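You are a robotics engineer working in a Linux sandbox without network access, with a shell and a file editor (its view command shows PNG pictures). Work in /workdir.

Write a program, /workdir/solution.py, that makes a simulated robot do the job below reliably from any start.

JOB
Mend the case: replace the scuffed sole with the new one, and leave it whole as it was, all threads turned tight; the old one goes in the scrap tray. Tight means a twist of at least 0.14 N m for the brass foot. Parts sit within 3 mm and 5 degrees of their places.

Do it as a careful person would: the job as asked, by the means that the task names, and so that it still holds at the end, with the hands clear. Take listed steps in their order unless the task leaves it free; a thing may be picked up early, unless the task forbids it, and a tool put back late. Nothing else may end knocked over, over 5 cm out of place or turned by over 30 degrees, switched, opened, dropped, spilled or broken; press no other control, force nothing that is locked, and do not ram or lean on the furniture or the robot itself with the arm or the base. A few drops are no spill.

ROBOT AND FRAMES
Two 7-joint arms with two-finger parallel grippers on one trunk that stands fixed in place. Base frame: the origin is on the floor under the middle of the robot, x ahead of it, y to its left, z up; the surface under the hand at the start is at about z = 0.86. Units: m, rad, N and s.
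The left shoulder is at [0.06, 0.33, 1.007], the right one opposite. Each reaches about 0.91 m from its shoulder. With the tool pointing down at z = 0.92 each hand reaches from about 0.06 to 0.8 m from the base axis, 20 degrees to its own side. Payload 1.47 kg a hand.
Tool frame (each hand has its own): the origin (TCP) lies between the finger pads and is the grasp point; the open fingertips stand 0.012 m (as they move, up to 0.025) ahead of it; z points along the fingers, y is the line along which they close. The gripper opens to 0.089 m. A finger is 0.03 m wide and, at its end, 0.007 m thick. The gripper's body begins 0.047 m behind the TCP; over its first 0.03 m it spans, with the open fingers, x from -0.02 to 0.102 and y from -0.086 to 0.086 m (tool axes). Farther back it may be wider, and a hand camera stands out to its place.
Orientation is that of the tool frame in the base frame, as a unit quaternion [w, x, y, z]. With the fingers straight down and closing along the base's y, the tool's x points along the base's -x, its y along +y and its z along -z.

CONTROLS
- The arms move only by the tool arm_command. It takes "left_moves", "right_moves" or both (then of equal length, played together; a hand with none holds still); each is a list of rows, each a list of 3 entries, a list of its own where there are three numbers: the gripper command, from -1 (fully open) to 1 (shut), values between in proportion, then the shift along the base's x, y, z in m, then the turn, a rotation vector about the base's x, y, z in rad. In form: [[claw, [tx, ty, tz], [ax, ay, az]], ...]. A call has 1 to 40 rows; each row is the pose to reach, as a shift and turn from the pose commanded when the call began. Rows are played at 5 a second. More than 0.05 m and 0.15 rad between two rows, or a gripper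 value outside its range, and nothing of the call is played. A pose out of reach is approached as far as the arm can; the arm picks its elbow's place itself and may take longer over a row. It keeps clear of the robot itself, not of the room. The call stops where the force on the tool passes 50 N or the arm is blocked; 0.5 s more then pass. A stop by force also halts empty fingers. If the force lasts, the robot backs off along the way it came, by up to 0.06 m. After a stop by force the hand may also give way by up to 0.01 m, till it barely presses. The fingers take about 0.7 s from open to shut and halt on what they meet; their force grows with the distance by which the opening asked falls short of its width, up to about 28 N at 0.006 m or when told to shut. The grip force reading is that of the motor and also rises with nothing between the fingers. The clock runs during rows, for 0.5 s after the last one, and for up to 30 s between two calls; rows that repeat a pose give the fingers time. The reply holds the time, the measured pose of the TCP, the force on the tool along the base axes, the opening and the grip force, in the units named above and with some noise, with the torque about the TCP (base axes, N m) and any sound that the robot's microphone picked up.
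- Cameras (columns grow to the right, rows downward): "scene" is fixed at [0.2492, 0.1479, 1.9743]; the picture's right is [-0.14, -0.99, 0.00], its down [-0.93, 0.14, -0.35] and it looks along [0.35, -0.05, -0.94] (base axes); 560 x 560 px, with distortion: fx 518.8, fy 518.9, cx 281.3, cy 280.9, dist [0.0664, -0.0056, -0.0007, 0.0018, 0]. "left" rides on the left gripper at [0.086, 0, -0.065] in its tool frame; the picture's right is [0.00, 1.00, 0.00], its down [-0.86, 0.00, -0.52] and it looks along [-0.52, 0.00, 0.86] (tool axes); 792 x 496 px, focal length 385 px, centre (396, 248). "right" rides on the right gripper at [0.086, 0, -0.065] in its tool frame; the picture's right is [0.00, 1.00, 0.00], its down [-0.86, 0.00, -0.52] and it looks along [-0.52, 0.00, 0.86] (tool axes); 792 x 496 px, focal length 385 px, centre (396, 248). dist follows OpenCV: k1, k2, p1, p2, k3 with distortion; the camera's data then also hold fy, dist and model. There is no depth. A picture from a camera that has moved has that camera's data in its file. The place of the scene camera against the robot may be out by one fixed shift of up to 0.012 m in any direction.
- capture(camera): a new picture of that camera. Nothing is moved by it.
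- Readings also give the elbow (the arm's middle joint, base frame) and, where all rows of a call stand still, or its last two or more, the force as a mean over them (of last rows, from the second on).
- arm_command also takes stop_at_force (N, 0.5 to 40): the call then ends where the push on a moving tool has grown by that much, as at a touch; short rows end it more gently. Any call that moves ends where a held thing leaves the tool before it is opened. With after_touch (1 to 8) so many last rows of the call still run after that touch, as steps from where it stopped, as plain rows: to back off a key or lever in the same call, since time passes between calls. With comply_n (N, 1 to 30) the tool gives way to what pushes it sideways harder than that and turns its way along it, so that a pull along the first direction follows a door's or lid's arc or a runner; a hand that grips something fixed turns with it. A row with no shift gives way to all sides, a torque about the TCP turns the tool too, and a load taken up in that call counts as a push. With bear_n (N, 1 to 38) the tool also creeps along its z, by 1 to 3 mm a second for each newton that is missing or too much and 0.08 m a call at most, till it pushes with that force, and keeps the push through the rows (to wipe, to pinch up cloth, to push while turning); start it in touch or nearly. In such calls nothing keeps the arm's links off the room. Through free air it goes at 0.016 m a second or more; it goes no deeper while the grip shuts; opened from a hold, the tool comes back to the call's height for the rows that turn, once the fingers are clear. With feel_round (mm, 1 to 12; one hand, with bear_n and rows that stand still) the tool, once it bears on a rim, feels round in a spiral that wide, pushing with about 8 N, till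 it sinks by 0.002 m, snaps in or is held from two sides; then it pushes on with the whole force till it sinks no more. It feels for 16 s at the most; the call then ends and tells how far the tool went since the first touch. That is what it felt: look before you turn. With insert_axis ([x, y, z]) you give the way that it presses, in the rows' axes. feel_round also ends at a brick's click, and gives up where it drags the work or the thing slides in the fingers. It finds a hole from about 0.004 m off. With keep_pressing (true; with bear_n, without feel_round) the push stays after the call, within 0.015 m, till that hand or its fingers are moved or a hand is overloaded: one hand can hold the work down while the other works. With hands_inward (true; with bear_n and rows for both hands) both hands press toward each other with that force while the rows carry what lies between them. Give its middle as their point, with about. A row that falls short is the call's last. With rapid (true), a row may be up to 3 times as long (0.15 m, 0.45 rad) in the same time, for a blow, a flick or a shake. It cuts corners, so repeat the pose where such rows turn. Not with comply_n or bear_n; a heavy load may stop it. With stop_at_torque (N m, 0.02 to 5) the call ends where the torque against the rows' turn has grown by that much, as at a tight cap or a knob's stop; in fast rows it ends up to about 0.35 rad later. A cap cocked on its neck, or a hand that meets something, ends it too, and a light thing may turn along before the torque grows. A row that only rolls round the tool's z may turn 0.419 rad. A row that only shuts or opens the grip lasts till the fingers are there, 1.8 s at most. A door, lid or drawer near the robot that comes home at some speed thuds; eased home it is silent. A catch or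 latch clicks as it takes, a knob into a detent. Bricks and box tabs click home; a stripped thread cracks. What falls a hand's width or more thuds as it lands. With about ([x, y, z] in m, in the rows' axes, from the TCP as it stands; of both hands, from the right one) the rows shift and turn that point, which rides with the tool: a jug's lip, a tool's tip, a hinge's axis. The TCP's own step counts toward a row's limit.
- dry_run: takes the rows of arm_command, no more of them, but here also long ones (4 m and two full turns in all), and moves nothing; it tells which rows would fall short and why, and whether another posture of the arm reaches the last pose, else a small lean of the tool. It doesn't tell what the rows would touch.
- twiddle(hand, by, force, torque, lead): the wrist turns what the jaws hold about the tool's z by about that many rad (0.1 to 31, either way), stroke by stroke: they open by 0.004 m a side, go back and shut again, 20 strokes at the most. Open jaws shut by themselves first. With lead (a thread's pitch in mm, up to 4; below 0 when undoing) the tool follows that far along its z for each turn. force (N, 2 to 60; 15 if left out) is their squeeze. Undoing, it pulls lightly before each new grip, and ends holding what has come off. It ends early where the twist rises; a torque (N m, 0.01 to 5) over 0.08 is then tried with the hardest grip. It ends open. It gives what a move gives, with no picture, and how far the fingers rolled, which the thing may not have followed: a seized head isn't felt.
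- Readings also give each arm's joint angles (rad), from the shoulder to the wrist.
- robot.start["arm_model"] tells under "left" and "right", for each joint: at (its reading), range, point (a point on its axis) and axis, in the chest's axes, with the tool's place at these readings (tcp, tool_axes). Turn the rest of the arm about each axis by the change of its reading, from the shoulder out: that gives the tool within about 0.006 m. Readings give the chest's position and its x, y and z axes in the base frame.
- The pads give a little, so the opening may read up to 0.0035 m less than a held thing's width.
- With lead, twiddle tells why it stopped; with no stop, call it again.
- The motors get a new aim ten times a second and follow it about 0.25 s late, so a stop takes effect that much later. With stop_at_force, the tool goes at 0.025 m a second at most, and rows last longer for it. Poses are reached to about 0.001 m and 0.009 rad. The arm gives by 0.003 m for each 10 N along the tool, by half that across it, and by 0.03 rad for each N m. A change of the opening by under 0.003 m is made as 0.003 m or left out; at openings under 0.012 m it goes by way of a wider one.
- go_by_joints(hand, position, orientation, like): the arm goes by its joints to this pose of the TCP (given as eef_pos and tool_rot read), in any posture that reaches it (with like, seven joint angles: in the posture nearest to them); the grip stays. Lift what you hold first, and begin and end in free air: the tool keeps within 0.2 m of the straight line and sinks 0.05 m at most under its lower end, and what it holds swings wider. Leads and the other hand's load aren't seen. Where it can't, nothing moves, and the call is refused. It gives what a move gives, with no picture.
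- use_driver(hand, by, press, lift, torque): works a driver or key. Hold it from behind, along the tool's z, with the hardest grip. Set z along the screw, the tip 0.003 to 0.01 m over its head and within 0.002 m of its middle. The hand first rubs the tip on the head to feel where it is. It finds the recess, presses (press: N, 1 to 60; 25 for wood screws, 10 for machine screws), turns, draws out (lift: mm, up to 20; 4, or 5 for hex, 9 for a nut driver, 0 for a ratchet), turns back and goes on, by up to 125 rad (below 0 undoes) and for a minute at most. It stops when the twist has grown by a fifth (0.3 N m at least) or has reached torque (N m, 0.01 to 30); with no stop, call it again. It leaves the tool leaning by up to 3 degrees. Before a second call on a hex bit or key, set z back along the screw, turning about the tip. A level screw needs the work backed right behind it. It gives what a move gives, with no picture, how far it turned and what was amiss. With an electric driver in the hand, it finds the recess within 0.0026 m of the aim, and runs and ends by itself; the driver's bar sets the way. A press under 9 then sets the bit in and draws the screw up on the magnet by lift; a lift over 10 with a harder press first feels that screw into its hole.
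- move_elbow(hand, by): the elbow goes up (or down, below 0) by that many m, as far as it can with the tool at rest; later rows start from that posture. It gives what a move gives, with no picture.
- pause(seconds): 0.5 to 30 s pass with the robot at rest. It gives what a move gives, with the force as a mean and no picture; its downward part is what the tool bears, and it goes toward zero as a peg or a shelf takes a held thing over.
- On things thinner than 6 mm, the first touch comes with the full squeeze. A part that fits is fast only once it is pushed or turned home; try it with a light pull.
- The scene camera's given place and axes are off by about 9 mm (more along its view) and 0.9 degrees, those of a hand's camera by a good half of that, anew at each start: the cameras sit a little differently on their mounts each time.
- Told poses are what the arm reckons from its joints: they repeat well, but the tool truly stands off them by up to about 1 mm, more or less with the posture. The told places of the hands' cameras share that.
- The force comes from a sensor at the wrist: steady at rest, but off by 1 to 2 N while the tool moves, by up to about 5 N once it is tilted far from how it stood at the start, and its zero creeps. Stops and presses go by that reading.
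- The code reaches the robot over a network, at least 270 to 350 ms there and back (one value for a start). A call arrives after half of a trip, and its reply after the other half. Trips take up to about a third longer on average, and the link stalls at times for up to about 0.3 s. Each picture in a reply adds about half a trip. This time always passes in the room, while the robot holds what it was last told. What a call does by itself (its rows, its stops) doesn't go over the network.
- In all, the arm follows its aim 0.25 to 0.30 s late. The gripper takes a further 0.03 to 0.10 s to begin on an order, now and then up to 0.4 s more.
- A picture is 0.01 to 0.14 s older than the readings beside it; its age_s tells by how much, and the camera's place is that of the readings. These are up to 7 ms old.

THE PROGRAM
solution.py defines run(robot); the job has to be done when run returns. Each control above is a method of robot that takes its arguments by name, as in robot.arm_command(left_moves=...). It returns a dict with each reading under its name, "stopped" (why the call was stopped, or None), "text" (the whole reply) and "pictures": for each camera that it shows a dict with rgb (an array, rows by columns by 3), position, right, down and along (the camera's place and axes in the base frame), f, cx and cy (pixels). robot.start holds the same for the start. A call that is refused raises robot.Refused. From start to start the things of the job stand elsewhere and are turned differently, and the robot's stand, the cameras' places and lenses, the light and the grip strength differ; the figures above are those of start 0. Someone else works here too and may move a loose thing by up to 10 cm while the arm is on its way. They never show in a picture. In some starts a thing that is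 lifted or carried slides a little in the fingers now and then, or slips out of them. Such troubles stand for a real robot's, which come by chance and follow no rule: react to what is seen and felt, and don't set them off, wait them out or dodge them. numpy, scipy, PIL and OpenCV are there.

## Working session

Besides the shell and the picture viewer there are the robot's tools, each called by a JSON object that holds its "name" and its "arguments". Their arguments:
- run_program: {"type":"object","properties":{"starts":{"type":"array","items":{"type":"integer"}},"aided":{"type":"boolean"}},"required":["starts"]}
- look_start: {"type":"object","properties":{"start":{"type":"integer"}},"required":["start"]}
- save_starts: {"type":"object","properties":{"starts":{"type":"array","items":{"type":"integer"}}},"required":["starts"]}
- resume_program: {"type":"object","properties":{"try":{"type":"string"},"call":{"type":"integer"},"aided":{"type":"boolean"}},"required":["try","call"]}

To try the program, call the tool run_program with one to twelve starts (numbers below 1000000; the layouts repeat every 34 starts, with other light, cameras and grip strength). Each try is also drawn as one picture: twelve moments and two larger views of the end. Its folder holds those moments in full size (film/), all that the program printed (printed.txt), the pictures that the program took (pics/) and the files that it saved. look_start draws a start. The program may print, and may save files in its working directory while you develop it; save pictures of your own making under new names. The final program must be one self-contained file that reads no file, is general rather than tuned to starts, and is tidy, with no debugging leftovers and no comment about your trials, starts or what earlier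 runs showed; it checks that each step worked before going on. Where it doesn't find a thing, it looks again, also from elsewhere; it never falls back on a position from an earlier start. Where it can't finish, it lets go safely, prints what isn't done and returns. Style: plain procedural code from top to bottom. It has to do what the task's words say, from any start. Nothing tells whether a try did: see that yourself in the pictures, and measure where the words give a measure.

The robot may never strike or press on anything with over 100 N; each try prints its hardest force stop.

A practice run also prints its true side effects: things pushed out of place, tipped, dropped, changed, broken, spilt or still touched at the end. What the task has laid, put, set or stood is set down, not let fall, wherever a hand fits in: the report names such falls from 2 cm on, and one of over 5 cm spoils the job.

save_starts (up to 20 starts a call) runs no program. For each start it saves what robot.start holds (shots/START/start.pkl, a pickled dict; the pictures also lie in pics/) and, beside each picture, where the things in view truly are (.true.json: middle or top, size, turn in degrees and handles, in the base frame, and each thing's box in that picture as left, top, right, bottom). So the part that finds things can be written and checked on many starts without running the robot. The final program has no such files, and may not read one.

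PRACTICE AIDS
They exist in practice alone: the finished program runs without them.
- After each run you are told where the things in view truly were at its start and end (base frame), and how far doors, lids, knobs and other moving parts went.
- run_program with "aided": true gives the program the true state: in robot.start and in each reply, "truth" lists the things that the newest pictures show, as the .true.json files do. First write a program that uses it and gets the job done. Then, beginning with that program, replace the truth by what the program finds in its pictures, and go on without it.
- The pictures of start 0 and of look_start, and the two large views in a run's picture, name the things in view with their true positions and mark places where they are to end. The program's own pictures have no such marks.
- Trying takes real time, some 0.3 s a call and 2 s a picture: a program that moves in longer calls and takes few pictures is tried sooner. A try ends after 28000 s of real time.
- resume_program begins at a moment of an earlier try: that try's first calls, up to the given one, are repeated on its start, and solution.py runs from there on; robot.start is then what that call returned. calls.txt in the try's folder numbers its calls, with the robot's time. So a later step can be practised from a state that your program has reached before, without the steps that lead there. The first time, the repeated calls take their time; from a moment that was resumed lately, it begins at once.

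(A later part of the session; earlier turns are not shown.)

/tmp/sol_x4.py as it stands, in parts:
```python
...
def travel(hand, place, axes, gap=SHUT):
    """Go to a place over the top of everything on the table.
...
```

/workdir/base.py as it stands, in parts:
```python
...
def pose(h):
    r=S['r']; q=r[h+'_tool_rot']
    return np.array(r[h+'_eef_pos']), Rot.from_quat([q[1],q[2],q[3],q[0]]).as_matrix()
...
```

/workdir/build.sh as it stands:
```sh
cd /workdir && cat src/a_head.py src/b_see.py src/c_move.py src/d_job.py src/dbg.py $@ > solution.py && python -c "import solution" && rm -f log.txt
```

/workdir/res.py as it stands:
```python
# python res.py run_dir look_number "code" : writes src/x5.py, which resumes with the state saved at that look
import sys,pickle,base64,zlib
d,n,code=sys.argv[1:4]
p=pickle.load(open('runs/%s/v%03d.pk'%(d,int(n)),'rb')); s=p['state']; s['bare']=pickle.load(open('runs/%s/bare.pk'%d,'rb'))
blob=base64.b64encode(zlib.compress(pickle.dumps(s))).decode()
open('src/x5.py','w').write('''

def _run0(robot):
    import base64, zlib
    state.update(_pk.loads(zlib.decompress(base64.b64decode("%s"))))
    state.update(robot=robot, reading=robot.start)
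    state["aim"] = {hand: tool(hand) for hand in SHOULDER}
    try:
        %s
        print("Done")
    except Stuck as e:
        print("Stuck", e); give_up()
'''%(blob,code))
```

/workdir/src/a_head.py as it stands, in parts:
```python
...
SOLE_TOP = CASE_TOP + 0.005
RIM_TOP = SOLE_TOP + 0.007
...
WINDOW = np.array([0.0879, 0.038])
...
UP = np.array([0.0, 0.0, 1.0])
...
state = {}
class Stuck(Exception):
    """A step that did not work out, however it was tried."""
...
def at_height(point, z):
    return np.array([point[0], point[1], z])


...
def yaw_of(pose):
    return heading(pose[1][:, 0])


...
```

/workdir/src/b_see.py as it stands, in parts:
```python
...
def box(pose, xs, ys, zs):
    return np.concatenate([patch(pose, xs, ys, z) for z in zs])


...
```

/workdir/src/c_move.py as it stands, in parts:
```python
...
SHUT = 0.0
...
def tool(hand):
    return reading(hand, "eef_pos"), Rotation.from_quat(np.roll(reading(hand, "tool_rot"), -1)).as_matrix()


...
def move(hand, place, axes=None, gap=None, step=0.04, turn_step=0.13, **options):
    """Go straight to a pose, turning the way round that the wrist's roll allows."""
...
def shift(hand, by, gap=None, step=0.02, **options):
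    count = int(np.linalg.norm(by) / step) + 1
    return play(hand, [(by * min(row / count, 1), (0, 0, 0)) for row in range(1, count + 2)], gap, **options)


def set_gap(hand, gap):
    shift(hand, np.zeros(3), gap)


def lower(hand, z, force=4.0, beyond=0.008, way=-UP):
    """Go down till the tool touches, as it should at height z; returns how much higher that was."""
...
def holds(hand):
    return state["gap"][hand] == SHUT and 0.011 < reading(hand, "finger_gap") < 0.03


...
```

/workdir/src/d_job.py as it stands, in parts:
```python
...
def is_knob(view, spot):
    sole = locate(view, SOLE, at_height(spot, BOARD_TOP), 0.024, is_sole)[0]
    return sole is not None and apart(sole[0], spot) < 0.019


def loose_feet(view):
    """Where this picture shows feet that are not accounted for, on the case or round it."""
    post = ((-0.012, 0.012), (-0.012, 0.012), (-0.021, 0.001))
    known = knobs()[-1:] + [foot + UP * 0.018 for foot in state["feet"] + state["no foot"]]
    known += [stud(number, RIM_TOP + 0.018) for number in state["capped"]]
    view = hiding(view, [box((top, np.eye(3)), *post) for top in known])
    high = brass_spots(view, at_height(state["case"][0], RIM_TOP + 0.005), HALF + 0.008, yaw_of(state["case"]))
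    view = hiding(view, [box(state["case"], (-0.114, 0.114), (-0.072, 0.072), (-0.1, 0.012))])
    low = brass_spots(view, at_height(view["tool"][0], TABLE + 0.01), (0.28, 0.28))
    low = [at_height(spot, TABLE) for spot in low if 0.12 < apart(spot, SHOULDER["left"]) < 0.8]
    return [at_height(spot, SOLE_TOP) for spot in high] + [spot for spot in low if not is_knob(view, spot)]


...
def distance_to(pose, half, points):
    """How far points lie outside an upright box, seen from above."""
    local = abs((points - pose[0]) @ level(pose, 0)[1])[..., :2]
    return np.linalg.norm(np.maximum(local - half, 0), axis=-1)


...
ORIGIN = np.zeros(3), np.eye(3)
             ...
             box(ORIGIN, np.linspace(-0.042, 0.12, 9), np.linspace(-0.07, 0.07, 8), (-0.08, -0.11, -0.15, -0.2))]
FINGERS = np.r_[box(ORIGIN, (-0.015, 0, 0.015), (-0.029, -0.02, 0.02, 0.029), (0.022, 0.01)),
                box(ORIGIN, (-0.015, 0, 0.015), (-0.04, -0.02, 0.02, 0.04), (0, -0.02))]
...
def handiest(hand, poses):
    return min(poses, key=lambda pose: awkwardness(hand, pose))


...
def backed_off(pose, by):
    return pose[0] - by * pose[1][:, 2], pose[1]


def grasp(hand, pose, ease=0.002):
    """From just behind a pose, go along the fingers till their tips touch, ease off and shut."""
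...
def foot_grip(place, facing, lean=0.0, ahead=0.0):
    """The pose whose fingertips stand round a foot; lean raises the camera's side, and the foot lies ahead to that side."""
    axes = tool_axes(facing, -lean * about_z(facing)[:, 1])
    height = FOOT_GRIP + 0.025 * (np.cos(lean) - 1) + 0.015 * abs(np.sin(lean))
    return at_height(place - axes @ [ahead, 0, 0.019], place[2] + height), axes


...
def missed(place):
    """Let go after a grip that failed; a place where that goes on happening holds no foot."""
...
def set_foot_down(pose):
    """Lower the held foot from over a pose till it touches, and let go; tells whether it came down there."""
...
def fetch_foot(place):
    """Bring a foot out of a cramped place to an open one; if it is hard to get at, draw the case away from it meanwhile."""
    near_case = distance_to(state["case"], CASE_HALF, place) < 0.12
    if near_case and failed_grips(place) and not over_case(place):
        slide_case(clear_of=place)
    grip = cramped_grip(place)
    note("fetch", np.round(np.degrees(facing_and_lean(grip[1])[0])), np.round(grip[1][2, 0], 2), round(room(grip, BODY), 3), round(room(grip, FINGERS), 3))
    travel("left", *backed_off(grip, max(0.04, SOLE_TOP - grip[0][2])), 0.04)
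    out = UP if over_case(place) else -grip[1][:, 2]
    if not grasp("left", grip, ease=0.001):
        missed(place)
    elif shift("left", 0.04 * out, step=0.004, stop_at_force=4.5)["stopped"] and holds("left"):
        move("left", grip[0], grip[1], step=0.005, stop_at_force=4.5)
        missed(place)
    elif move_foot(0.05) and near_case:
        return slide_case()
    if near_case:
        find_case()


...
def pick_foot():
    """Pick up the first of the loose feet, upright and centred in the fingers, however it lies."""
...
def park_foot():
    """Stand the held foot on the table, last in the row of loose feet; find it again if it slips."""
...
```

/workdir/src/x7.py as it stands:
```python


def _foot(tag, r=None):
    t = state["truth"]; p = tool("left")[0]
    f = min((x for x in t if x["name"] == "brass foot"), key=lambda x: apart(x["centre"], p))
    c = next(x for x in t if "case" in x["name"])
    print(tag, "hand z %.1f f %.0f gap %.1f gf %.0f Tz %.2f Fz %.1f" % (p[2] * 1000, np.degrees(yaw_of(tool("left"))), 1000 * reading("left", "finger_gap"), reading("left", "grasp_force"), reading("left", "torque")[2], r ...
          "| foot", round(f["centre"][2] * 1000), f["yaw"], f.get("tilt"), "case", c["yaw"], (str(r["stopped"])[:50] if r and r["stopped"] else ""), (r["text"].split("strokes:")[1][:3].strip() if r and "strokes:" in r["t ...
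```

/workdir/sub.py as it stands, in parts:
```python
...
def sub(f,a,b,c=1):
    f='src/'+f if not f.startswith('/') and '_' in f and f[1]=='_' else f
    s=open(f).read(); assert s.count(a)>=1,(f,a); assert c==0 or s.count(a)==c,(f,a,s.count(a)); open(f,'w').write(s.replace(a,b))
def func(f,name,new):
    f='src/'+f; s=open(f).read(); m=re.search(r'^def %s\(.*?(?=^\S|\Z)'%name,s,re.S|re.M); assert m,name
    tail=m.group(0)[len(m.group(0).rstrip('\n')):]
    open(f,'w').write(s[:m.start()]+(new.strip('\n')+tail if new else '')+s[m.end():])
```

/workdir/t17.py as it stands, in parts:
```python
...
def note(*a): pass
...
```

View /workdir/pics/a.png

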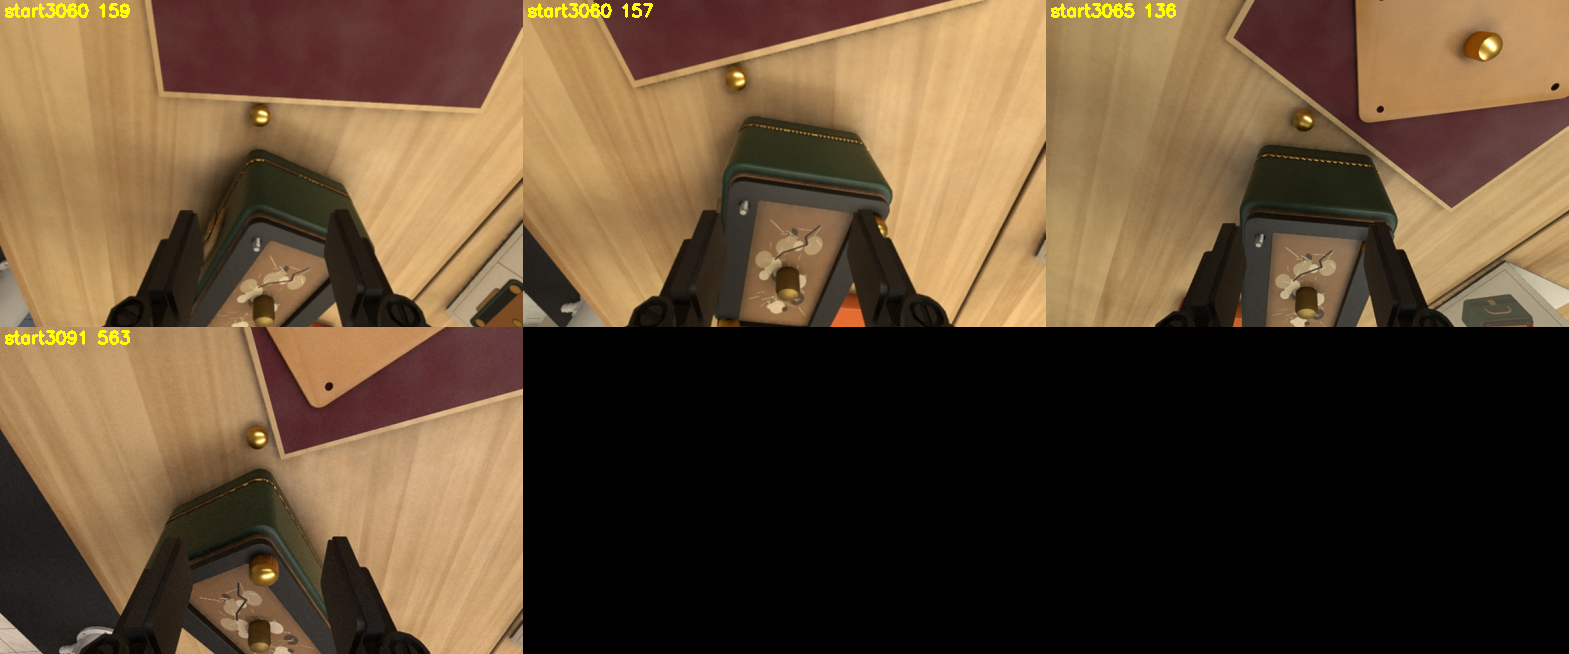

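```bash
cd /workdir && python - <<'E'
from sub import *
sub('d_job.py','''    return [at_height(spot, SOLE_TOP) for spot in high] + [spot for spot in low if not is_knob(view, spot)]
''','''    high = [at_height(spot, RIM_TOP + 0.002 if distance_to(state["case"], WINDOW - 0.006, spot) else SOLE_TOP) for spot in high]
    return high + [spot for spot in low if not is_knob(view, spot)]
''')
func('d_job.py','grasp','''def grasp(hand, pose, ease=0.002, slack=0.01):
    """From just behind a pose, go along the fingers till their tips touch, ease off and shut.

    Where nothing is touched within the slack, the fingers shut at the pose itself."""
    ahead = pose[1][:, 2]
    move(hand, *backed_off(pose, min(tool(hand)[0][2] - pose[0][2], 0.035) / -ahead[2]), step=0.01)
    short = lower(hand, pose[0][2] - 0.003, beyond=slack + 0.002, way=ahead)
    if short > 0.017:
        shift(hand, -0.03 * ahead)
        return False
    shift(hand, UP * ease + ahead * (short if short < -slack else 0))
    set_gap(hand, SHUT)
    return holds(hand)
''')
sub('d_job.py','''    if not grasp("left", grip, ease=0.001):
        missed(place)
''','''    if not grasp("left", grip, ease=0.001, slack=0.0035):
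        missed(place)
''')
sub('d_job.py','''FINGERS = np.r_[box(ORIGIN, (-0.015, 0, 0.015), (-0.029, -0.02, 0.02, 0.029), (0.022, 0.01)),''',
'''FINGERS = np.r_[box(ORIGIN, np.linspace(-0.015, 0.015, 5), (-0.029, -0.02, -0.014, 0.014, 0.02, 0.029), (0.022, 0.01)),''')
E
sed -n '/^def lower/,/^def roll/p' src/c_move.py; grep -n "FINGERS" src/d_job.py
python res.py 034_start3099 227 'state["feet"].insert(0,np.array([.441,.1215,.965])); pick_foot(); _foot("end")' && sh build.sh src/x7.py src/x5.py
```

```text
def lower(hand, z, force=4.0, beyond=0.008, way=-UP):
    """Go down till the tool touches, as it should at height z; returns how much higher that was."""
    start = tool(hand)[0][2]
    heights = [*np.arange(start, z + 0.005, -0.005)[1:], *np.arange(min(start, z + 0.005), z - beyond, -0.0015)[1:]]
    if heights:
        reply = play(hand, [(way / way[2] * (height - start), (0, 0, 0)) for height in heights[:40]], stop_at_force=force)
        if len(heights) > 40 and not reply["stopped"]:
            return lower(hand, z, force, beyond, way)
    return tool(hand)[0][2] - z


def roll(hand, angle, rise=0.0, gap=None, **options):
259:FINGERS = np.r_[box(ORIGIN, np.linspace(-0.015, 0.015, 5), (-0.029, -0.02, -0.014, 0.014, 0.02, 0.029), (0.022, 0.01)),
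571:        cost = (awkwardness("left", grip) + 300 * max(0.01 - room(grip, FINGERS), 0) + 800 * max(0.008 - room(grip, BODY), 0)
585:    note("fetch", np.round(np.degrees(facing_and_lean(grip[1])[0])), np.round(grip[1][2, 0], 2), round(room(grip, BODY), 3), round(room(grip, FINGERS), 3))
654:        if over_case(place) or apart(place, SHOULDER["left"]) > 0.62 or min(room(grip, np.r_[BODY, FINGERS]) for grip in grips) < 0.005:
```

{"name": "resume_program", "arguments": {"try": "034_start3099", "call": 227, "aided": true}}

```text
start 3099: the program ran to its end; ended at 692 s after 127 calls; force stops 0; side effects: vanity foot is still touched; picture: runs/035_start3099/film.png
truly, at the start (base frame, m): green vanity case middle [0.563, 0.041, 0.92], turned -66.0 degrees; new sole middle [0.546, 0.353, 0.882], turned -142.0 degrees; guard rim middle [0.567, 0.043, 0.968], turned -66.0 degrees; brass foot middle [0.491, 0.099, 0.98], turned -66.0 degrees; brass foot middle [0.557, -0.052, 0.98], turned -66.0 degrees; brass foot middle [0.578, 0.137, 0.98], turned -66.0 degrees; brass foot middle [0.644, -0.013, 0.98], turned -66.0 degrees; scuffed sole middle [0.567, 0.043, 0.974], turned -66.0 degrees; scrap tray top [0.568, -0.263, 0.863], turned -72.0 degrees; scrap tray middle [0.568, -0.263, 0.875], turned -72.0 degrees
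truly, at the end (base frame, m): green vanity case middle [0.516, 0.08, 0.92], turned -66.0 degrees; new sole middle [0.546, 0.353, 0.882], turned -142.0 degrees; guard rim middle [0.52, 0.081, 0.968], turned -66.0 degrees; brass foot middle [0.27, -0.036, 0.888], turned 110.0 degrees; brass foot middle [0.509, -0.013, 0.98], turned -66.0 degrees; brass foot middle [0.531, 0.175, 0.98], turned -66.0 degrees; brass foot middle [0.325, 0.43, 0.868], turned -10.0 degrees; scuffed sole middle [0.52, 0.081, 0.974], turned -66.0 degrees; scrap tray top [0.568, -0.263, 0.863], turned -72.0 degrees; scrap tray middle [0.568, -0.263, 0.875], turned -72.0 degrees
end hand z 905.0 f -67 gap 22.0 gf 28 Tz 0.02 Fz -0.4 | foot 888 110.0 0 case -66.0  
Done
```

```bash
cd /workdir && r=$(ls runs | tail -1); sed 's/ j=[-0-9.,]*//; s/; new.*968 [-0-9/]*//; s/; scu.*//' runs/$r/log.txt | cut -c1-200 | head -16; python t21.py 034 | awk '{print $1,$2,$3,$4,$5,$6,$7,$8,$9,$10,$11}' | grep -E "MISS|965|974"
```

```text
>> pick_foot
#1 t=453.3 l 20r [-0.35 [-1.5 -3.   0. ] 0.0 0.1 1.9] -> p=[ 440.7  121.9 1050.1] f=152.82 l=0.00 F=[0.4, 0.1, -0.1] T=[-0.03, 0.05, 0.01] gap=0.0600 gf=0  
#2 look left look<find_foot<pick_foot
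     foot seen [382.7 158.9 860. ]
#3 t=459.0 l 20r [-0.35 [-58.2  37.3  -0. ] 0.0 0.0 -2.4] -> p=[ 382.3  159.4 1049.6] f=150.45 l=0.11 F=[0.4, 0.0, 0.1] T=[-0.01, 0.06, 0.02] gap=0.0600 gf=0  
#4 look left look<find_foot<pick_foot
     foot seen [382.3 159.4 860. ] [571.3 367.4 860. ]
>> fetch_foot
     fetch -158.0 -0.2 0.02 0.015
#5 t=464.7 l 18r [0.10 [-23.9  -9.4   0.1] -0.8 -11.8 51.9] -> p=[ 358.7  150.2 1049.9] f=-157.63 l=11.53 F=[0.0, 0.0, 0.2] T=[-0.03, 0.02, 0.01] gap=0.0400 gf=0  
#6 t=466.2 l 3r [0.10 [  0.   -0.1 -86.5] 0.0 0.0 0.0] -> p=[358.9 149.8 963.8] f=-157.52 l=11.35 F=[0.5, 0.0, 0.2] T=[-0.04, 0.08, 0.02] gap=0.0400 gf=0  
#7 t=468.1 l 5r [0.10 [  7.2   3.  -38.6] 0.0 -0.0 0.0] -> p=[365.9 153.3 924.9] f=-157.63 l=11.44 F=[0.2, 0.0, 0.2] T=[-0.04, 0.04, 0.02] gap=0.0400 gf=0  
#8 t=471.4 l 12r [0.10 [  7.9   3.3 -41.9] 0.0 0.0 0.0]{'_force': 4.0} -> p=[373.3 155.8 886.7] f=-157.63 l=11.35 F=[0.0, 0.5, 0.3] T=[-0.05, 0.02, 0.0] gap=0.0400 gf=0 stopped in row 12 (left hand): 
#9 t=472.7 l 2r [0.10 [0. 0. 1.] 0.0 0.0 0.0] -> p=[373.3 155.4 887.8] f=-157.63 l=11.33 F=[0.2, 0.2, -0.4] T=[-0.05, 0.01, 0.01] gap=0.0400 gf=0  
#10 t=474.2 l 2r [1.00 [0. 0. 0.] 0.0 0.0 0.0] -> p=[373.3 155.5 887.8] f=-157.63 l=11.33 F=[0.0, 0.3, -0.3] T=[-0.05, 0.01, 0.01] gap=0.0244 gf=28  
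#11 t=477.5 l 12r [1.00 [-7.3 -3.  39.2] 0.0 0.0 0.0]{'_force': 4.5} -> p=[366.  151.9 927. ] f=-157.63 l=11.44 F=[0.0, -0.1, -0.6] T=[-0.01, 0.01, 0.01] gap=0.0244 gf=28  
3060 110 [497 51 965] d0 0.0 -0.2 0.032 0.004 ok
3060 385 [517 14 965] d0 -113.0 0.0 0.051 0.007 ok
3091 435 [559 183 860] d22 22.0 -0.37 0.022 0.011 MISSTraceback (most recent call last):
  File "/workdir/t21.py", line 11, in <module>
    n=int(L[j].split()[0][1:]); m=re.search(r'\[([^\]]*)\]',L[j+1]); p=np.array([float(x) for x in m.group(1).split()])/1000
                                                                                 ~~~~~^^^
ValueError: could not convert string to float: '428.9,'
```

```bash
cd /workdir && cat > src/x8.py <<'E'


_take = take_foot_off
def take_foot_off(number):
    _take(number)
    if number < 1:
        return
    pick_foot()
    spots = [(0.0935, 0.033), (0.02, 0.05), (0.066, 0.049), (-0.095, -0.01), (-0.03, -0.046), (0.074, 0.025)]
    for trial, (x, y) in enumerate(spots):
        at = state["case"][0] + state["case"][1] @ [x, y, 0]
        z = RIM_TOP if distance_to(state["case"], WINDOW, at) else SOLE_TOP
        grip = handiest("left", [foot_grip(at_height(at, z), yaw_of(state["case"]) + a + (np.pi / 2 if abs(x) > 0.09 else 0)) for a in (0, np.pi)])
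        travel("left", grip[0] + UP * 0.04, grip[1])
        set_foot_down(grip)
        t0 = state["reading"]["clock"]
        note("DROP", trial, np.round(state["feet"][0] * 1000))
        pick_foot()
        note("GOT", trial)
        print("got", trial, round(state["reading"]["clock"] - t0), end="; ")
    park_foot()
    raise Stuck("test over")
E
sh build.sh src/x8.py
```

```text
(no output)
```

{"name": "run_program", "arguments": {"starts": [3099,3100,3101], "aided": true}}

```text
start 3099: the program ran to its end; ended at 723 s after 374 calls; force stops 0; side effects: none; picture: runs/036_start3099/film.png
truly, at the start (base frame, m): green vanity case middle [0.563, 0.041, 0.92], turned -66.0 degrees; new sole middle [0.546, 0.353, 0.882], turned -142.0 degrees; guard rim middle [0.567, 0.043, 0.968], turned -66.0 degrees; brass foot middle [0.491, 0.099, 0.98], turned -66.0 degrees; brass foot middle [0.557, -0.052, 0.98], turned -66.0 degrees; brass foot middle [0.578, 0.137, 0.98], turned -66.0 degrees; brass foot middle [0.644, -0.013, 0.98], turned -66.0 degrees; scuffed sole middle [0.567, 0.043, 0.974], turned -66.0 degrees; scrap tray top [0.568, -0.263, 0.863], turned -72.0 degrees; scrap tray middle [0.568, -0.263, 0.875], turned -72.0 degrees
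truly, at the end (base frame, m): green vanity case middle [0.516, 0.088, 0.92], turned -64.0 degrees; new sole middle [0.546, 0.353, 0.882], turned -142.0 degrees; guard rim middle [0.52, 0.09, 0.968], turned -64.0 degrees; brass foot middle [0.315, 0.364, 0.868], turned 16.0 degrees; brass foot middle [0.513, -0.005, 0.98], turned -64.0 degrees; brass foot middle [0.528, 0.184, 0.98], turned -64.0 degrees; brass foot middle [0.325, 0.435, 0.868], turned -9.0 degrees; scuffed sole middle [0.52, 0.09, 0.974], turned -64.0 degrees; scrap tray top [0.568, -0.263, 0.863], turned -72.0 degrees; repair board middle [0.536, 0.361, 0.864], turned -97.0 degrees
got 0 67; got 1 61; got 2 64; got 3 59; got 4 60; got 5 62; Stopped: test over. Not done: take the feet off, take the rim off, take the old sole off, put the old sole in the tray, put the new sole on, put the rim on, screw the feet tight, put the case back in its place.

start 3100: the program ran to its end; ended at 703 s after 375 calls; force stops 0; side effects: none; picture: runs/036_start3100/film.png
truly, at the start (base frame, m): green vanity case middle [0.586, 0.097, 0.92], turned -102.0 degrees; new sole middle [0.718, 0.452, 0.882], turned 110.0 degrees; guard rim middle [0.59, 0.096, 0.968], turned -102.0 degrees; brass foot middle [0.562, 0.186, 0.98], turned -102.0 degrees; brass foot middle [0.527, 0.026, 0.98], turned -102.0 degrees; brass foot middle [0.654, 0.166, 0.98], turned -102.0 degrees; brass foot middle [0.619, 0.006, 0.98], turned -102.0 degrees; scuffed sole middle [0.59, 0.096, 0.974], turned -102.0 degrees; scrap tray top [0.677, -0.223, 0.863], turned -108.0 degrees; scrap tray middle [0.677, -0.223, 0.875], turned -108.0 degrees
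truly, at the end (base frame, m): green vanity case middle [0.557, 0.128, 0.92], turned -101.0 degrees; new sole middle [0.718, 0.452, 0.882], turned 110.0 degrees; guard rim middle [0.561, 0.127, 0.968], turned -101.0 degrees; brass foot middle [0.405, 0.375, 0.868], turned -26.0 degrees; brass foot middle [0.499, 0.056, 0.98], turned -101.0 degrees; brass foot middle [0.623, 0.199, 0.98], turned -101.0 degrees; brass foot middle [0.334, 0.375, 0.868], turned -40.0 degrees; scuffed sole middle [0.561, 0.127, 0.974], turned -101.0 degrees; scrap tray top [0.677, -0.223, 0.863], turned -108.0 degrees
got 0 62; got 1 61; got 2 61; got 3 64; got 4 58; got 5 64; Stopped: test over. Not done: take the feet off, take the rim off, take the old sole off, put the old sole in the tray, put the new sole on, put the rim on, screw the feet tight, put the case back in its place.

start 3101: the program ran to its end; ended at 675 s after 358 calls; force stops 0; side effects: none; picture: runs/036_start3101/film.png
truly, at the start (base frame, m): green vanity case middle [0.532, 0.142, 0.92], turned -105.0 degrees; new sole middle [0.639, 0.503, 0.882], turned 180.0 degrees; guard rim middle [0.536, 0.141, 0.968], turned -105.0 degrees; brass foot middle [0.512, 0.233, 0.98], turned -105.0 degrees; brass foot middle [0.469, 0.075, 0.98], turned -105.0 degrees; brass foot middle [0.604, 0.208, 0.98], turned -105.0 degrees; brass foot middle [0.561, 0.05, 0.98], turned -105.0 degrees; scuffed sole middle [0.536, 0.141, 0.974], turned -105.0 degrees; scrap tray top [0.565, -0.165, 0.863], turned -86.0 degrees; scrap tray middle [0.565, -0.165, 0.875], turned -86.0 degrees
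truly, at the end (base frame, m): green vanity case middle [0.53, 0.144, 0.92], turned -103.0 degrees; new sole middle [0.639, 0.503, 0.882], turned 180.0 degrees; guard rim middle [0.534, 0.143, 0.968], turned -103.0 degrees; brass foot middle [0.321, 0.395, 0.868], turned 112.0 degrees; brass foot middle [0.469, 0.074, 0.98], turned -103.0 degrees; brass foot middle [0.6, 0.211, 0.98], turned -103.0 degrees; brass foot middle [0.325, 0.47, 0.868], turned -10.0 degrees; scuffed sole middle [0.534, 0.143, 0.974], turned -103.0 degrees; scrap tray top [0.565, -0.165, 0.863], turned -86.0 degrees; repair board middle [0.554, 0.474, 0.864], turned -101.0 degrees
got 0 62; got 1 60; got 2 58; got 3 59; got 4 57; got 5 58; Stopped: test over. Not done: take the feet off, take the rim off, take the old sole off, put the old sole in the tray, put the new sole on, put the rim on, screw the feet tight, put the case back in its place.
```

```bash
cd /workdir && sh build.sh; python - <<'E'
import glob
u=sorted(int(r.split('start')[1])%34 for r in glob.glob('runs/025_*')); print(u); print([4080+k for k in range(34) if k not in u])
E
```

```text
[9, 13, 17, 19, 20, 21, 23, 24, 25, 26, 27, 28]
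[4080, 4081, 4082, 4083, 4084, 4085, 4086, 4087, 4088, 4090, 4091, 4092, 4094, 4095, 4096, 4098, 4102, 4109, 4110, 4111, 4112, 4113]
```

{"name": "run_program", "arguments": {"starts": [4080,4081,4082,4083,4084,4085,4086,4087,4088,4090,4091]}}

```text
start 4080: the program ran to its end; ended at 1074 s after 520 calls; force stops 0; side effects: none; picture: runs/037_start4080/film.png
truly, at the start (base frame, m): green vanity case middle [0.544, 0.034, 0.92], turned -104.0 degrees; new sole middle [0.565, 0.451, 0.882], turned -112.0 degrees; guard rim middle [0.549, 0.033, 0.968], turned -104.0 degrees; brass foot middle [0.522, 0.124, 0.98], turned -104.0 degrees; brass foot middle [0.483, -0.035, 0.98], turned -104.0 degrees; brass foot middle [0.614, 0.102, 0.98], turned -104.0 degrees; brass foot middle [0.575, -0.058, 0.98], turned -104.0 degrees; scuffed sole middle [0.549, 0.033, 0.974], turned -104.0 degrees; scrap tray top [0.605, -0.282, 0.863], turned -102.0 degrees
truly, at the end (base frame, m): green vanity case middle [0.543, 0.03, 0.92], turned -105.0 degrees; new sole middle [0.548, 0.029, 0.974], turned -104.0 degrees; guard rim middle [0.549, 0.03, 0.968], turned -105.0 degrees; brass foot middle [0.522, 0.121, 0.98], turned 59.0 degrees; brass foot middle [0.481, -0.038, 0.98], turned 25.0 degrees; brass foot middle [0.614, 0.097, 0.98], turned -40.0 degrees; brass foot middle [0.573, -0.062, 0.98], turned 7.0 degrees; scuffed sole middle [0.605, -0.281, 0.878], turned 78.0 degrees; scrap tray top [0.605, -0.282, 0.863], turned -102.0 degrees; repair board middle [0.529, 0.373, 0.864], turned -81.0 degrees
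Done: the new sole is on, the feet are tight, and the old sole is in the tray.

start 4081: the program ran to its end; ended at 1698 s after 825 calls; force stops 0; side effects: none; picture: runs/037_start4081/film.png
truly, at the start (base frame, m): green vanity case middle [0.579, 0.033, 0.92], turned -97.0 degrees; new sole middle [0.648, 0.447, 0.882], turned 138.0 degrees; guard rim middle [0.584, 0.033, 0.968], turned -97.0 degrees; brass foot middle [0.547, 0.12, 0.98], turned -97.0 degrees; brass foot middle [0.526, -0.042, 0.98], turned -97.0 degrees; brass foot middle [0.641, 0.108, 0.98], turned -97.0 degrees; brass foot middle [0.62, -0.055, 0.98], turned -97.0 degrees; scuffed sole middle [0.584, 0.033, 0.974], turned -97.0 degrees; scrap tray top [0.509, -0.286, 0.863], turned -78.0 degrees; scrap tray middle [0.509, -0.286, 0.875], turned -78.0 degrees
truly, at the end (base frame, m): green vanity case middle [0.578, 0.039, 0.92], turned -97.0 degrees; new sole middle [0.582, 0.039, 0.974], turned 83.0 degrees; guard rim middle [0.583, 0.038, 0.968], turned -98.0 degrees; brass foot middle [0.546, 0.125, 0.98], turned 72.0 degrees; brass foot middle [0.525, -0.037, 0.98], turned 26.0 degrees; brass foot middle [0.64, 0.113, 0.98], turned 168.0 degrees; brass foot middle [0.619, -0.049, 0.98], turned 157.0 degrees; scuffed sole middle [0.508, -0.286, 0.878], turned -78.0 degrees; scrap tray top [0.509, -0.286, 0.863], turned -78.0 degrees; repair board middle [0.55, 0.374, 0.864], turned -84.0 degrees; scrap tray middle [0.509, -0.286, 0.875], turned -78.0 degrees
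Done: the new sole is on, the feet are tight, and the old sole is in the tray.

start 4082: the program ran to its end; ended at 1093 s after 514 calls; force stops 0; side effects: none; picture: runs/037_start4082/film.png
truly, at the start (base frame, m): green vanity case middle [0.606, 0.075, 0.92], turned -88.0 degrees; new sole middle [0.534, 0.379, 0.882], turned -100.0 degrees; guard rim middle [0.61, 0.075, 0.968], turned -88.0 degrees; brass foot middle [0.561, 0.155, 0.98], turned -88.0 degrees; brass foot middle [0.565, -0.009, 0.98], turned -88.0 degrees; brass foot middle [0.656, 0.158, 0.98], turned -88.0 degrees; brass foot middle [0.66, -0.006, 0.98], turned -88.0 degrees; scuffed sole middle [0.61, 0.075, 0.974], turned -88.0 degrees; scrap tray top [0.525, -0.242, 0.863], turned -65.0 degrees; scrap tray middle [0.525, -0.242, 0.875], turned -65.0 degrees
truly, at the end (base frame, m): green vanity case middle [0.605, 0.077, 0.92], turned -89.0 degrees; new sole middle [0.609, 0.077, 0.974], turned -89.0 degrees; guard rim middle [0.609, 0.077, 0.968], turned -89.0 degrees; brass foot middle [0.56, 0.158, 0.98], turned 66.0 degrees; brass foot middle [0.563, -0.006, 0.98], turned 30.0 degrees; brass foot middle [0.655, 0.159, 0.98], turned 53.0 degrees; brass foot middle [0.658, -0.005, 0.98], turned 20.0 degrees; scuffed sole middle [0.526, -0.242, 0.878], turned -65.0 degrees; scrap tray top [0.525, -0.242, 0.863], turned -65.0 degrees; repair board middle [0.608, 0.433, 0.864], turned -91.0 degrees; scrap tray middle [0.525, -0.242, 0.875], turned -65.0 degrees
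Done: the new sole is on, the feet are tight, and the old sole is in the tray.

start 4083: the program ran to its end; ended at 1108 s after 514 calls; force stops 0; side effects: none; picture: runs/037_start4083/film.png
truly, at the start (base frame, m): green vanity case middle [0.634, 0.181, 0.92], turned -110.0 degrees; new sole middle [0.669, 0.453, 0.882], turned -28.0 degrees; guard rim middle [0.638, 0.18, 0.968], turned -110.0 degrees; brass foot middle [0.621, 0.273, 0.98], turned -110.0 degrees; brass foot middle [0.566, 0.119, 0.98], turned -110.0 degrees; brass foot middle [0.711, 0.241, 0.98], turned -110.0 degrees; brass foot middle [0.655, 0.086, 0.98], turned -110.0 degrees; scuffed sole middle [0.638, 0.18, 0.974], turned -110.0 degrees; scrap tray top [0.606, -0.136, 0.863], turned -87.0 degrees; scrap tray middle [0.606, -0.136, 0.875], turned -87.0 degrees; repair board middle [0.6, 0.534, 0.864], turned -97.0 degrees
truly, at the end (base frame, m): green vanity case middle [0.626, 0.174, 0.92], turned -111.0 degrees; new sole middle [0.631, 0.173, 0.974], turned -110.0 degrees; guard rim middle [0.63, 0.174, 0.968], turned -111.0 degrees; brass foot middle [0.615, 0.266, 0.98], turned 44.0 degrees; brass foot middle [0.557, 0.113, 0.98], turned 30.0 degrees; brass foot middle [0.704, 0.232, 0.98], turned -4.0 degrees; brass foot middle [0.646, 0.079, 0.98], turned -7.0 degrees; scuffed sole middle [0.607, -0.135, 0.878], turned -87.0 degrees; scrap tray top [0.606, -0.136, 0.863], turned -87.0 degrees; repair board middle [0.6, 0.534, 0.864], turned -97.0 degrees
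Done: the new sole is on, the feet are tight, and the old sole is in the tray.

start 4084: the program ran to its end; ended at 1028 s after 509 calls; force stops 0; side effects: none; picture: runs/037_start4084/film.png
truly, at the start (base frame, m): green vanity case middle [0.609, 0.214, 0.92], turned -84.0 degrees; new sole middle [0.758, 0.554, 0.882], turned -27.0 degrees; guard rim middle [0.613, 0.215, 0.968], turned -84.0 degrees; brass foot middle [0.557, 0.291, 0.98], turned -84.0 degrees; brass foot middle [0.575, 0.128, 0.98], turned -84.0 degrees; brass foot middle [0.651, 0.301, 0.98], turned -84.0 degrees; brass foot middle [0.669, 0.138, 0.98], turned -84.0 degrees; scuffed sole middle [0.613, 0.215, 0.974], turned -84.0 degrees; scrap tray top [0.576, -0.098, 0.863], turned -95.0 degrees; scrap tray middle [0.576, -0.098, 0.875], turned -95.0 degrees
truly, at the end (base frame, m): green vanity case middle [0.609, 0.214, 0.92], turned -84.0 degrees; new sole middle [0.614, 0.215, 0.974], turned -84.0 degrees; guard rim middle [0.613, 0.215, 0.968], turned -84.0 degrees; brass foot middle [0.558, 0.291, 0.98], turned 79.0 degrees; brass foot middle [0.575, 0.128, 0.98], turned 12.0 degrees; brass foot middle [0.652, 0.301, 0.98], turned 37.0 degrees; brass foot middle [0.67, 0.138, 0.98], turned 22.0 degrees; scuffed sole middle [0.575, -0.098, 0.878], turned -95.0 degrees; scrap tray top [0.576, -0.098, 0.863], turned -95.0 degrees
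Done: the new sole is on, the feet are tight, and the old sole is in the tray.

start 4085: the program ran to its end; ended at 1080 s after 554 calls; force stops 0; side effects: none; picture: runs/037_start4085/film.png
truly, at the start (base frame, m): green vanity case middle [0.563, 0.041, 0.92], turned -66.0 degrees; new sole middle [0.546, 0.353, 0.882], turned -142.0 degrees; guard rim middle [0.567, 0.043, 0.968], turned -66.0 degrees; brass foot middle [0.491, 0.099, 0.98], turned -66.0 degrees; brass foot middle [0.557, -0.052, 0.98], turned -66.0 degrees; brass foot middle [0.578, 0.137, 0.98], turned -66.0 degrees; brass foot middle [0.644, -0.013, 0.98], turned -66.0 degrees; scuffed sole middle [0.567, 0.043, 0.974], turned -66.0 degrees; scrap tray top [0.568, -0.263, 0.863], turned -72.0 degrees; scrap tray middle [0.568, -0.263, 0.875], turned -72.0 degrees; repair board middle [0.536, 0.361, 0.864], turned -97.0 degrees
truly, at the end (base frame, m): green vanity case middle [0.561, 0.044, 0.92], turned -67.0 degrees; new sole middle [0.565, 0.046, 0.974], turned 113.0 degrees; guard rim middle [0.565, 0.045, 0.968], turned -67.0 degrees; brass foot middle [0.49, 0.102, 0.98], turned 81.0 degrees; brass foot middle [0.554, -0.049, 0.98], turned 29.0 degrees; brass foot middle [0.577, 0.139, 0.98], turned 94.0 degrees; brass foot middle [0.641, -0.011, 0.98], turned 46.0 degrees; scuffed sole middle [0.569, -0.262, 0.878], turned -72.0 degrees; scrap tray top [0.568, -0.263, 0.863], turned -72.0 degrees; repair board middle [0.536, 0.361, 0.864], turned -97.0 degrees
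Done: the new sole is on, the feet are tight, and the old sole is in the tray.

start 4086: the program ran to its end; ended at 279 s after 151 calls; force stops 0; side effects: none; picture: runs/037_start4086/film.png
truly, at the start (base frame, m): green vanity case middle [0.586, 0.097, 0.92], turned -102.0 degrees; new sole middle [0.718, 0.452, 0.882], turned 110.0 degrees; guard rim middle [0.59, 0.096, 0.968], turned -102.0 degrees; brass foot middle [0.562, 0.186, 0.98], turned -102.0 degrees; brass foot middle [0.526, 0.026, 0.98], turned -102.0 degrees; brass foot middle [0.654, 0.166, 0.98], turned -102.0 degrees; brass foot middle [0.619, 0.006, 0.98], turned -102.0 degrees; scuffed sole middle [0.59, 0.096, 0.974], turned -102.0 degrees; scrap tray top [0.677, -0.223, 0.863], turned -108.0 degrees; scrap tray middle [0.677, -0.223, 0.875], turned -108.0 degrees
truly, at the end (base frame, m): green vanity case middle [0.566, 0.12, 0.92], turned -102.0 degrees; new sole middle [0.718, 0.452, 0.882], turned 110.0 degrees; guard rim middle [0.571, 0.119, 0.968], turned -102.0 degrees; brass foot middle [0.415, 0.38, 0.868], turned -27.0 degrees; brass foot middle [0.507, 0.049, 0.98], turned -102.0 degrees; brass foot middle [0.634, 0.189, 0.98], turned -102.0 degrees; scuffed sole middle [0.571, 0.119, 0.974], turned -102.0 degrees; scrap tray top [0.677, -0.223, 0.863], turned -108.0 degrees
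Stopped: a foot was not found. Not done: take the feet off, take the rim off, take the old sole off, put the old sole in the tray, put the new sole on, put the rim on, screw the feet tight, put the case back in its place.

start 4087: the program ran to its end; ended at 1059 s after 484 calls; force stops 0; side effects: none; picture: runs/037_start4087/film.png
truly, at the start (base frame, m): green vanity case middle [0.532, 0.143, 0.92], turned -105.0 degrees; new sole middle [0.639, 0.503, 0.882], turned 180.0 degrees; guard rim middle [0.536, 0.141, 0.968], turned -105.0 degrees; brass foot middle [0.512, 0.233, 0.98], turned -105.0 degrees; brass foot middle [0.469, 0.075, 0.98], turned -105.0 degrees; brass foot middle [0.604, 0.208, 0.98], turned -105.0 degrees; brass foot middle [0.561, 0.05, 0.98], turned -105.0 degrees; scuffed sole middle [0.536, 0.141, 0.974], turned -105.0 degrees; scrap tray top [0.565, -0.165, 0.863], turned -86.0 degrees; scrap tray middle [0.565, -0.165, 0.875], turned -86.0 degrees
truly, at the end (base frame, m): green vanity case middle [0.532, 0.144, 0.92], turned -105.0 degrees; new sole middle [0.537, 0.143, 0.974], turned 75.0 degrees; guard rim middle [0.537, 0.142, 0.968], turned -106.0 degrees; brass foot middle [0.512, 0.234, 0.98], turned 45.0 degrees; brass foot middle [0.469, 0.076, 0.98], turned 43.0 degrees; brass foot middle [0.604, 0.209, 0.98], turned 10.0 degrees; brass foot middle [0.56, 0.051, 0.98], turned 27.0 degrees; scuffed sole middle [0.565, -0.165, 0.878], turned -86.0 degrees; scrap tray top [0.565, -0.165, 0.863], turned -86.0 degrees; repair board middle [0.553, 0.474, 0.864], turned -101.0 degrees
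Done: the new sole is on, the feet are tight, and the old sole is in the tray.

start 4088: the program ran to its end; ended at 1124 s after 536 calls; force stops 0; side effects: none; picture: runs/037_start4088/film.png
truly, at the start (base frame, m): green vanity case middle [0.522, 0.151, 0.92], turned -140.0 degrees; new sole middle [0.699, 0.523, 0.882], turned -140.0 degrees; guard rim middle [0.525, 0.148, 0.968], turned -140.0 degrees; brass foot middle [0.557, 0.237, 0.98], turned -140.0 degrees; brass foot middle [0.431, 0.131, 0.98], turned -140.0 degrees; brass foot middle [0.618, 0.164, 0.98], turned -140.0 degrees; brass foot middle [0.492, 0.058, 0.98], turned -140.0 degrees; scuffed sole middle [0.525, 0.148, 0.974], turned -140.0 degrees; scrap tray top [0.728, -0.18, 0.863], turned -92.0 degrees
truly, at the end (base frame, m): green vanity case middle [0.523, 0.152, 0.92], turned -140.0 degrees; new sole middle [0.526, 0.149, 0.974], turned 40.0 degrees; guard rim middle [0.526, 0.149, 0.968], turned -140.0 degrees; brass foot middle [0.558, 0.238, 0.98], turned 14.0 degrees; brass foot middle [0.432, 0.133, 0.98], turned 9.0 degrees; brass foot middle [0.619, 0.165, 0.98], turned -43.0 degrees; brass foot middle [0.493, 0.06, 0.98], turned -3.0 degrees; scuffed sole middle [0.727, -0.179, 0.878], turned -92.0 degrees; scrap tray top [0.728, -0.18, 0.863], turned -92.0 degrees; repair board middle [0.607, 0.474, 0.864], turned -79.0 degrees
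Done: the new sole is on, the feet are tight, and the old sole is in the tray.

start 4090: the program ran to its end; ended at 1028 s after 517 calls; force stops 0; side effects: none; picture: runs/037_start4090/film.png
truly, at the start (base frame, m): green vanity case middle [0.576, 0.156, 0.92], turned -107.0 degrees; new sole middle [0.712, 0.556, 0.882], turned -97.0 degrees; guard rim middle [0.58, 0.155, 0.968], turned -107.0 degrees; brass foot middle [0.559, 0.247, 0.98], turned -107.0 degrees; brass foot middle [0.511, 0.09, 0.98], turned -107.0 degrees; brass foot middle [0.65, 0.219, 0.98], turned -107.0 degrees; brass foot middle [0.602, 0.063, 0.98], turned -107.0 degrees; scuffed sole middle [0.58, 0.155, 0.974], turned -107.0 degrees; scrap tray top [0.633, -0.136, 0.863], turned -91.0 degrees; repair board middle [0.562, 0.482, 0.864], turned -91.0 degrees; scrap tray middle [0.633, -0.136, 0.875], turned -91.0 degrees
truly, at the end (base frame, m): green vanity case middle [0.575, 0.157, 0.92], turned -107.0 degrees; new sole middle [0.579, 0.155, 0.974], turned -107.0 degrees; guard rim middle [0.579, 0.156, 0.968], turned -106.0 degrees; brass foot middle [0.557, 0.248, 0.98], turned 42.0 degrees; brass foot middle [0.51, 0.09, 0.98], turned 47.0 degrees; brass foot middle [0.648, 0.22, 0.98], turned -21.0 degrees; brass foot middle [0.601, 0.063, 0.98], turned 14.0 degrees; scuffed sole middle [0.634, -0.136, 0.878], turned -91.0 degrees; scrap tray top [0.633, -0.136, 0.863], turned -91.0 degrees; repair board middle [0.562, 0.482, 0.864], turned -91.0 degrees
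Done: the new sole is on, the feet are tight, and the old sole is in the tray.

start 4091: the program ran to its end; ended at 1164 s after 551 calls; force stops 0; side effects: none; picture: runs/037_start4091/film.png
truly, at the start (base frame, m): green vanity case middle [0.51, -0.022, 0.92], turned -78.0 degrees; new sole middle [0.792, 0.32, 0.882], turned -169.0 degrees; guard rim middle [0.515, -0.021, 0.968], turned -78.0 degrees; brass foot middle [0.451, 0.049, 0.98], turned -78.0 degrees; brass foot middle [0.485, -0.111, 0.98], turned -78.0 degrees; brass foot middle [0.544, 0.069, 0.98], turned -78.0 degrees; brass foot middle [0.578, -0.092, 0.98], turned -78.0 degrees; scuffed sole middle [0.515, -0.021, 0.974], turned -78.0 degrees; scrap tray top [0.569, -0.337, 0.863], turned -71.0 degrees; scrap tray middle [0.569, -0.337, 0.875], turned -71.0 degrees
truly, at the end (base frame, m): green vanity case middle [0.508, -0.017, 0.92], turned -77.0 degrees; new sole middle [0.513, -0.017, 0.974], turned -77.0 degrees; guard rim middle [0.513, -0.017, 0.968], turned -77.0 degrees; brass foot middle [0.448, 0.053, 0.98], turned -9.0 degrees; brass foot middle [0.485, -0.107, 0.98], turned 47.0 degrees; brass foot middle [0.541, 0.074, 0.98], turned 79.0 degrees; brass foot middle [0.577, -0.085, 0.98], turned 38.0 degrees; scuffed sole middle [0.569, -0.337, 0.878], turned 109.0 degrees; scrap tray top [0.569, -0.337, 0.863], turned -71.0 degrees; scrap tray middle [0.569, -0.337, 0.875], turned -71.0 degrees
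Done: the new sole is on, the feet are tight, and the old sole is in the tray.
```

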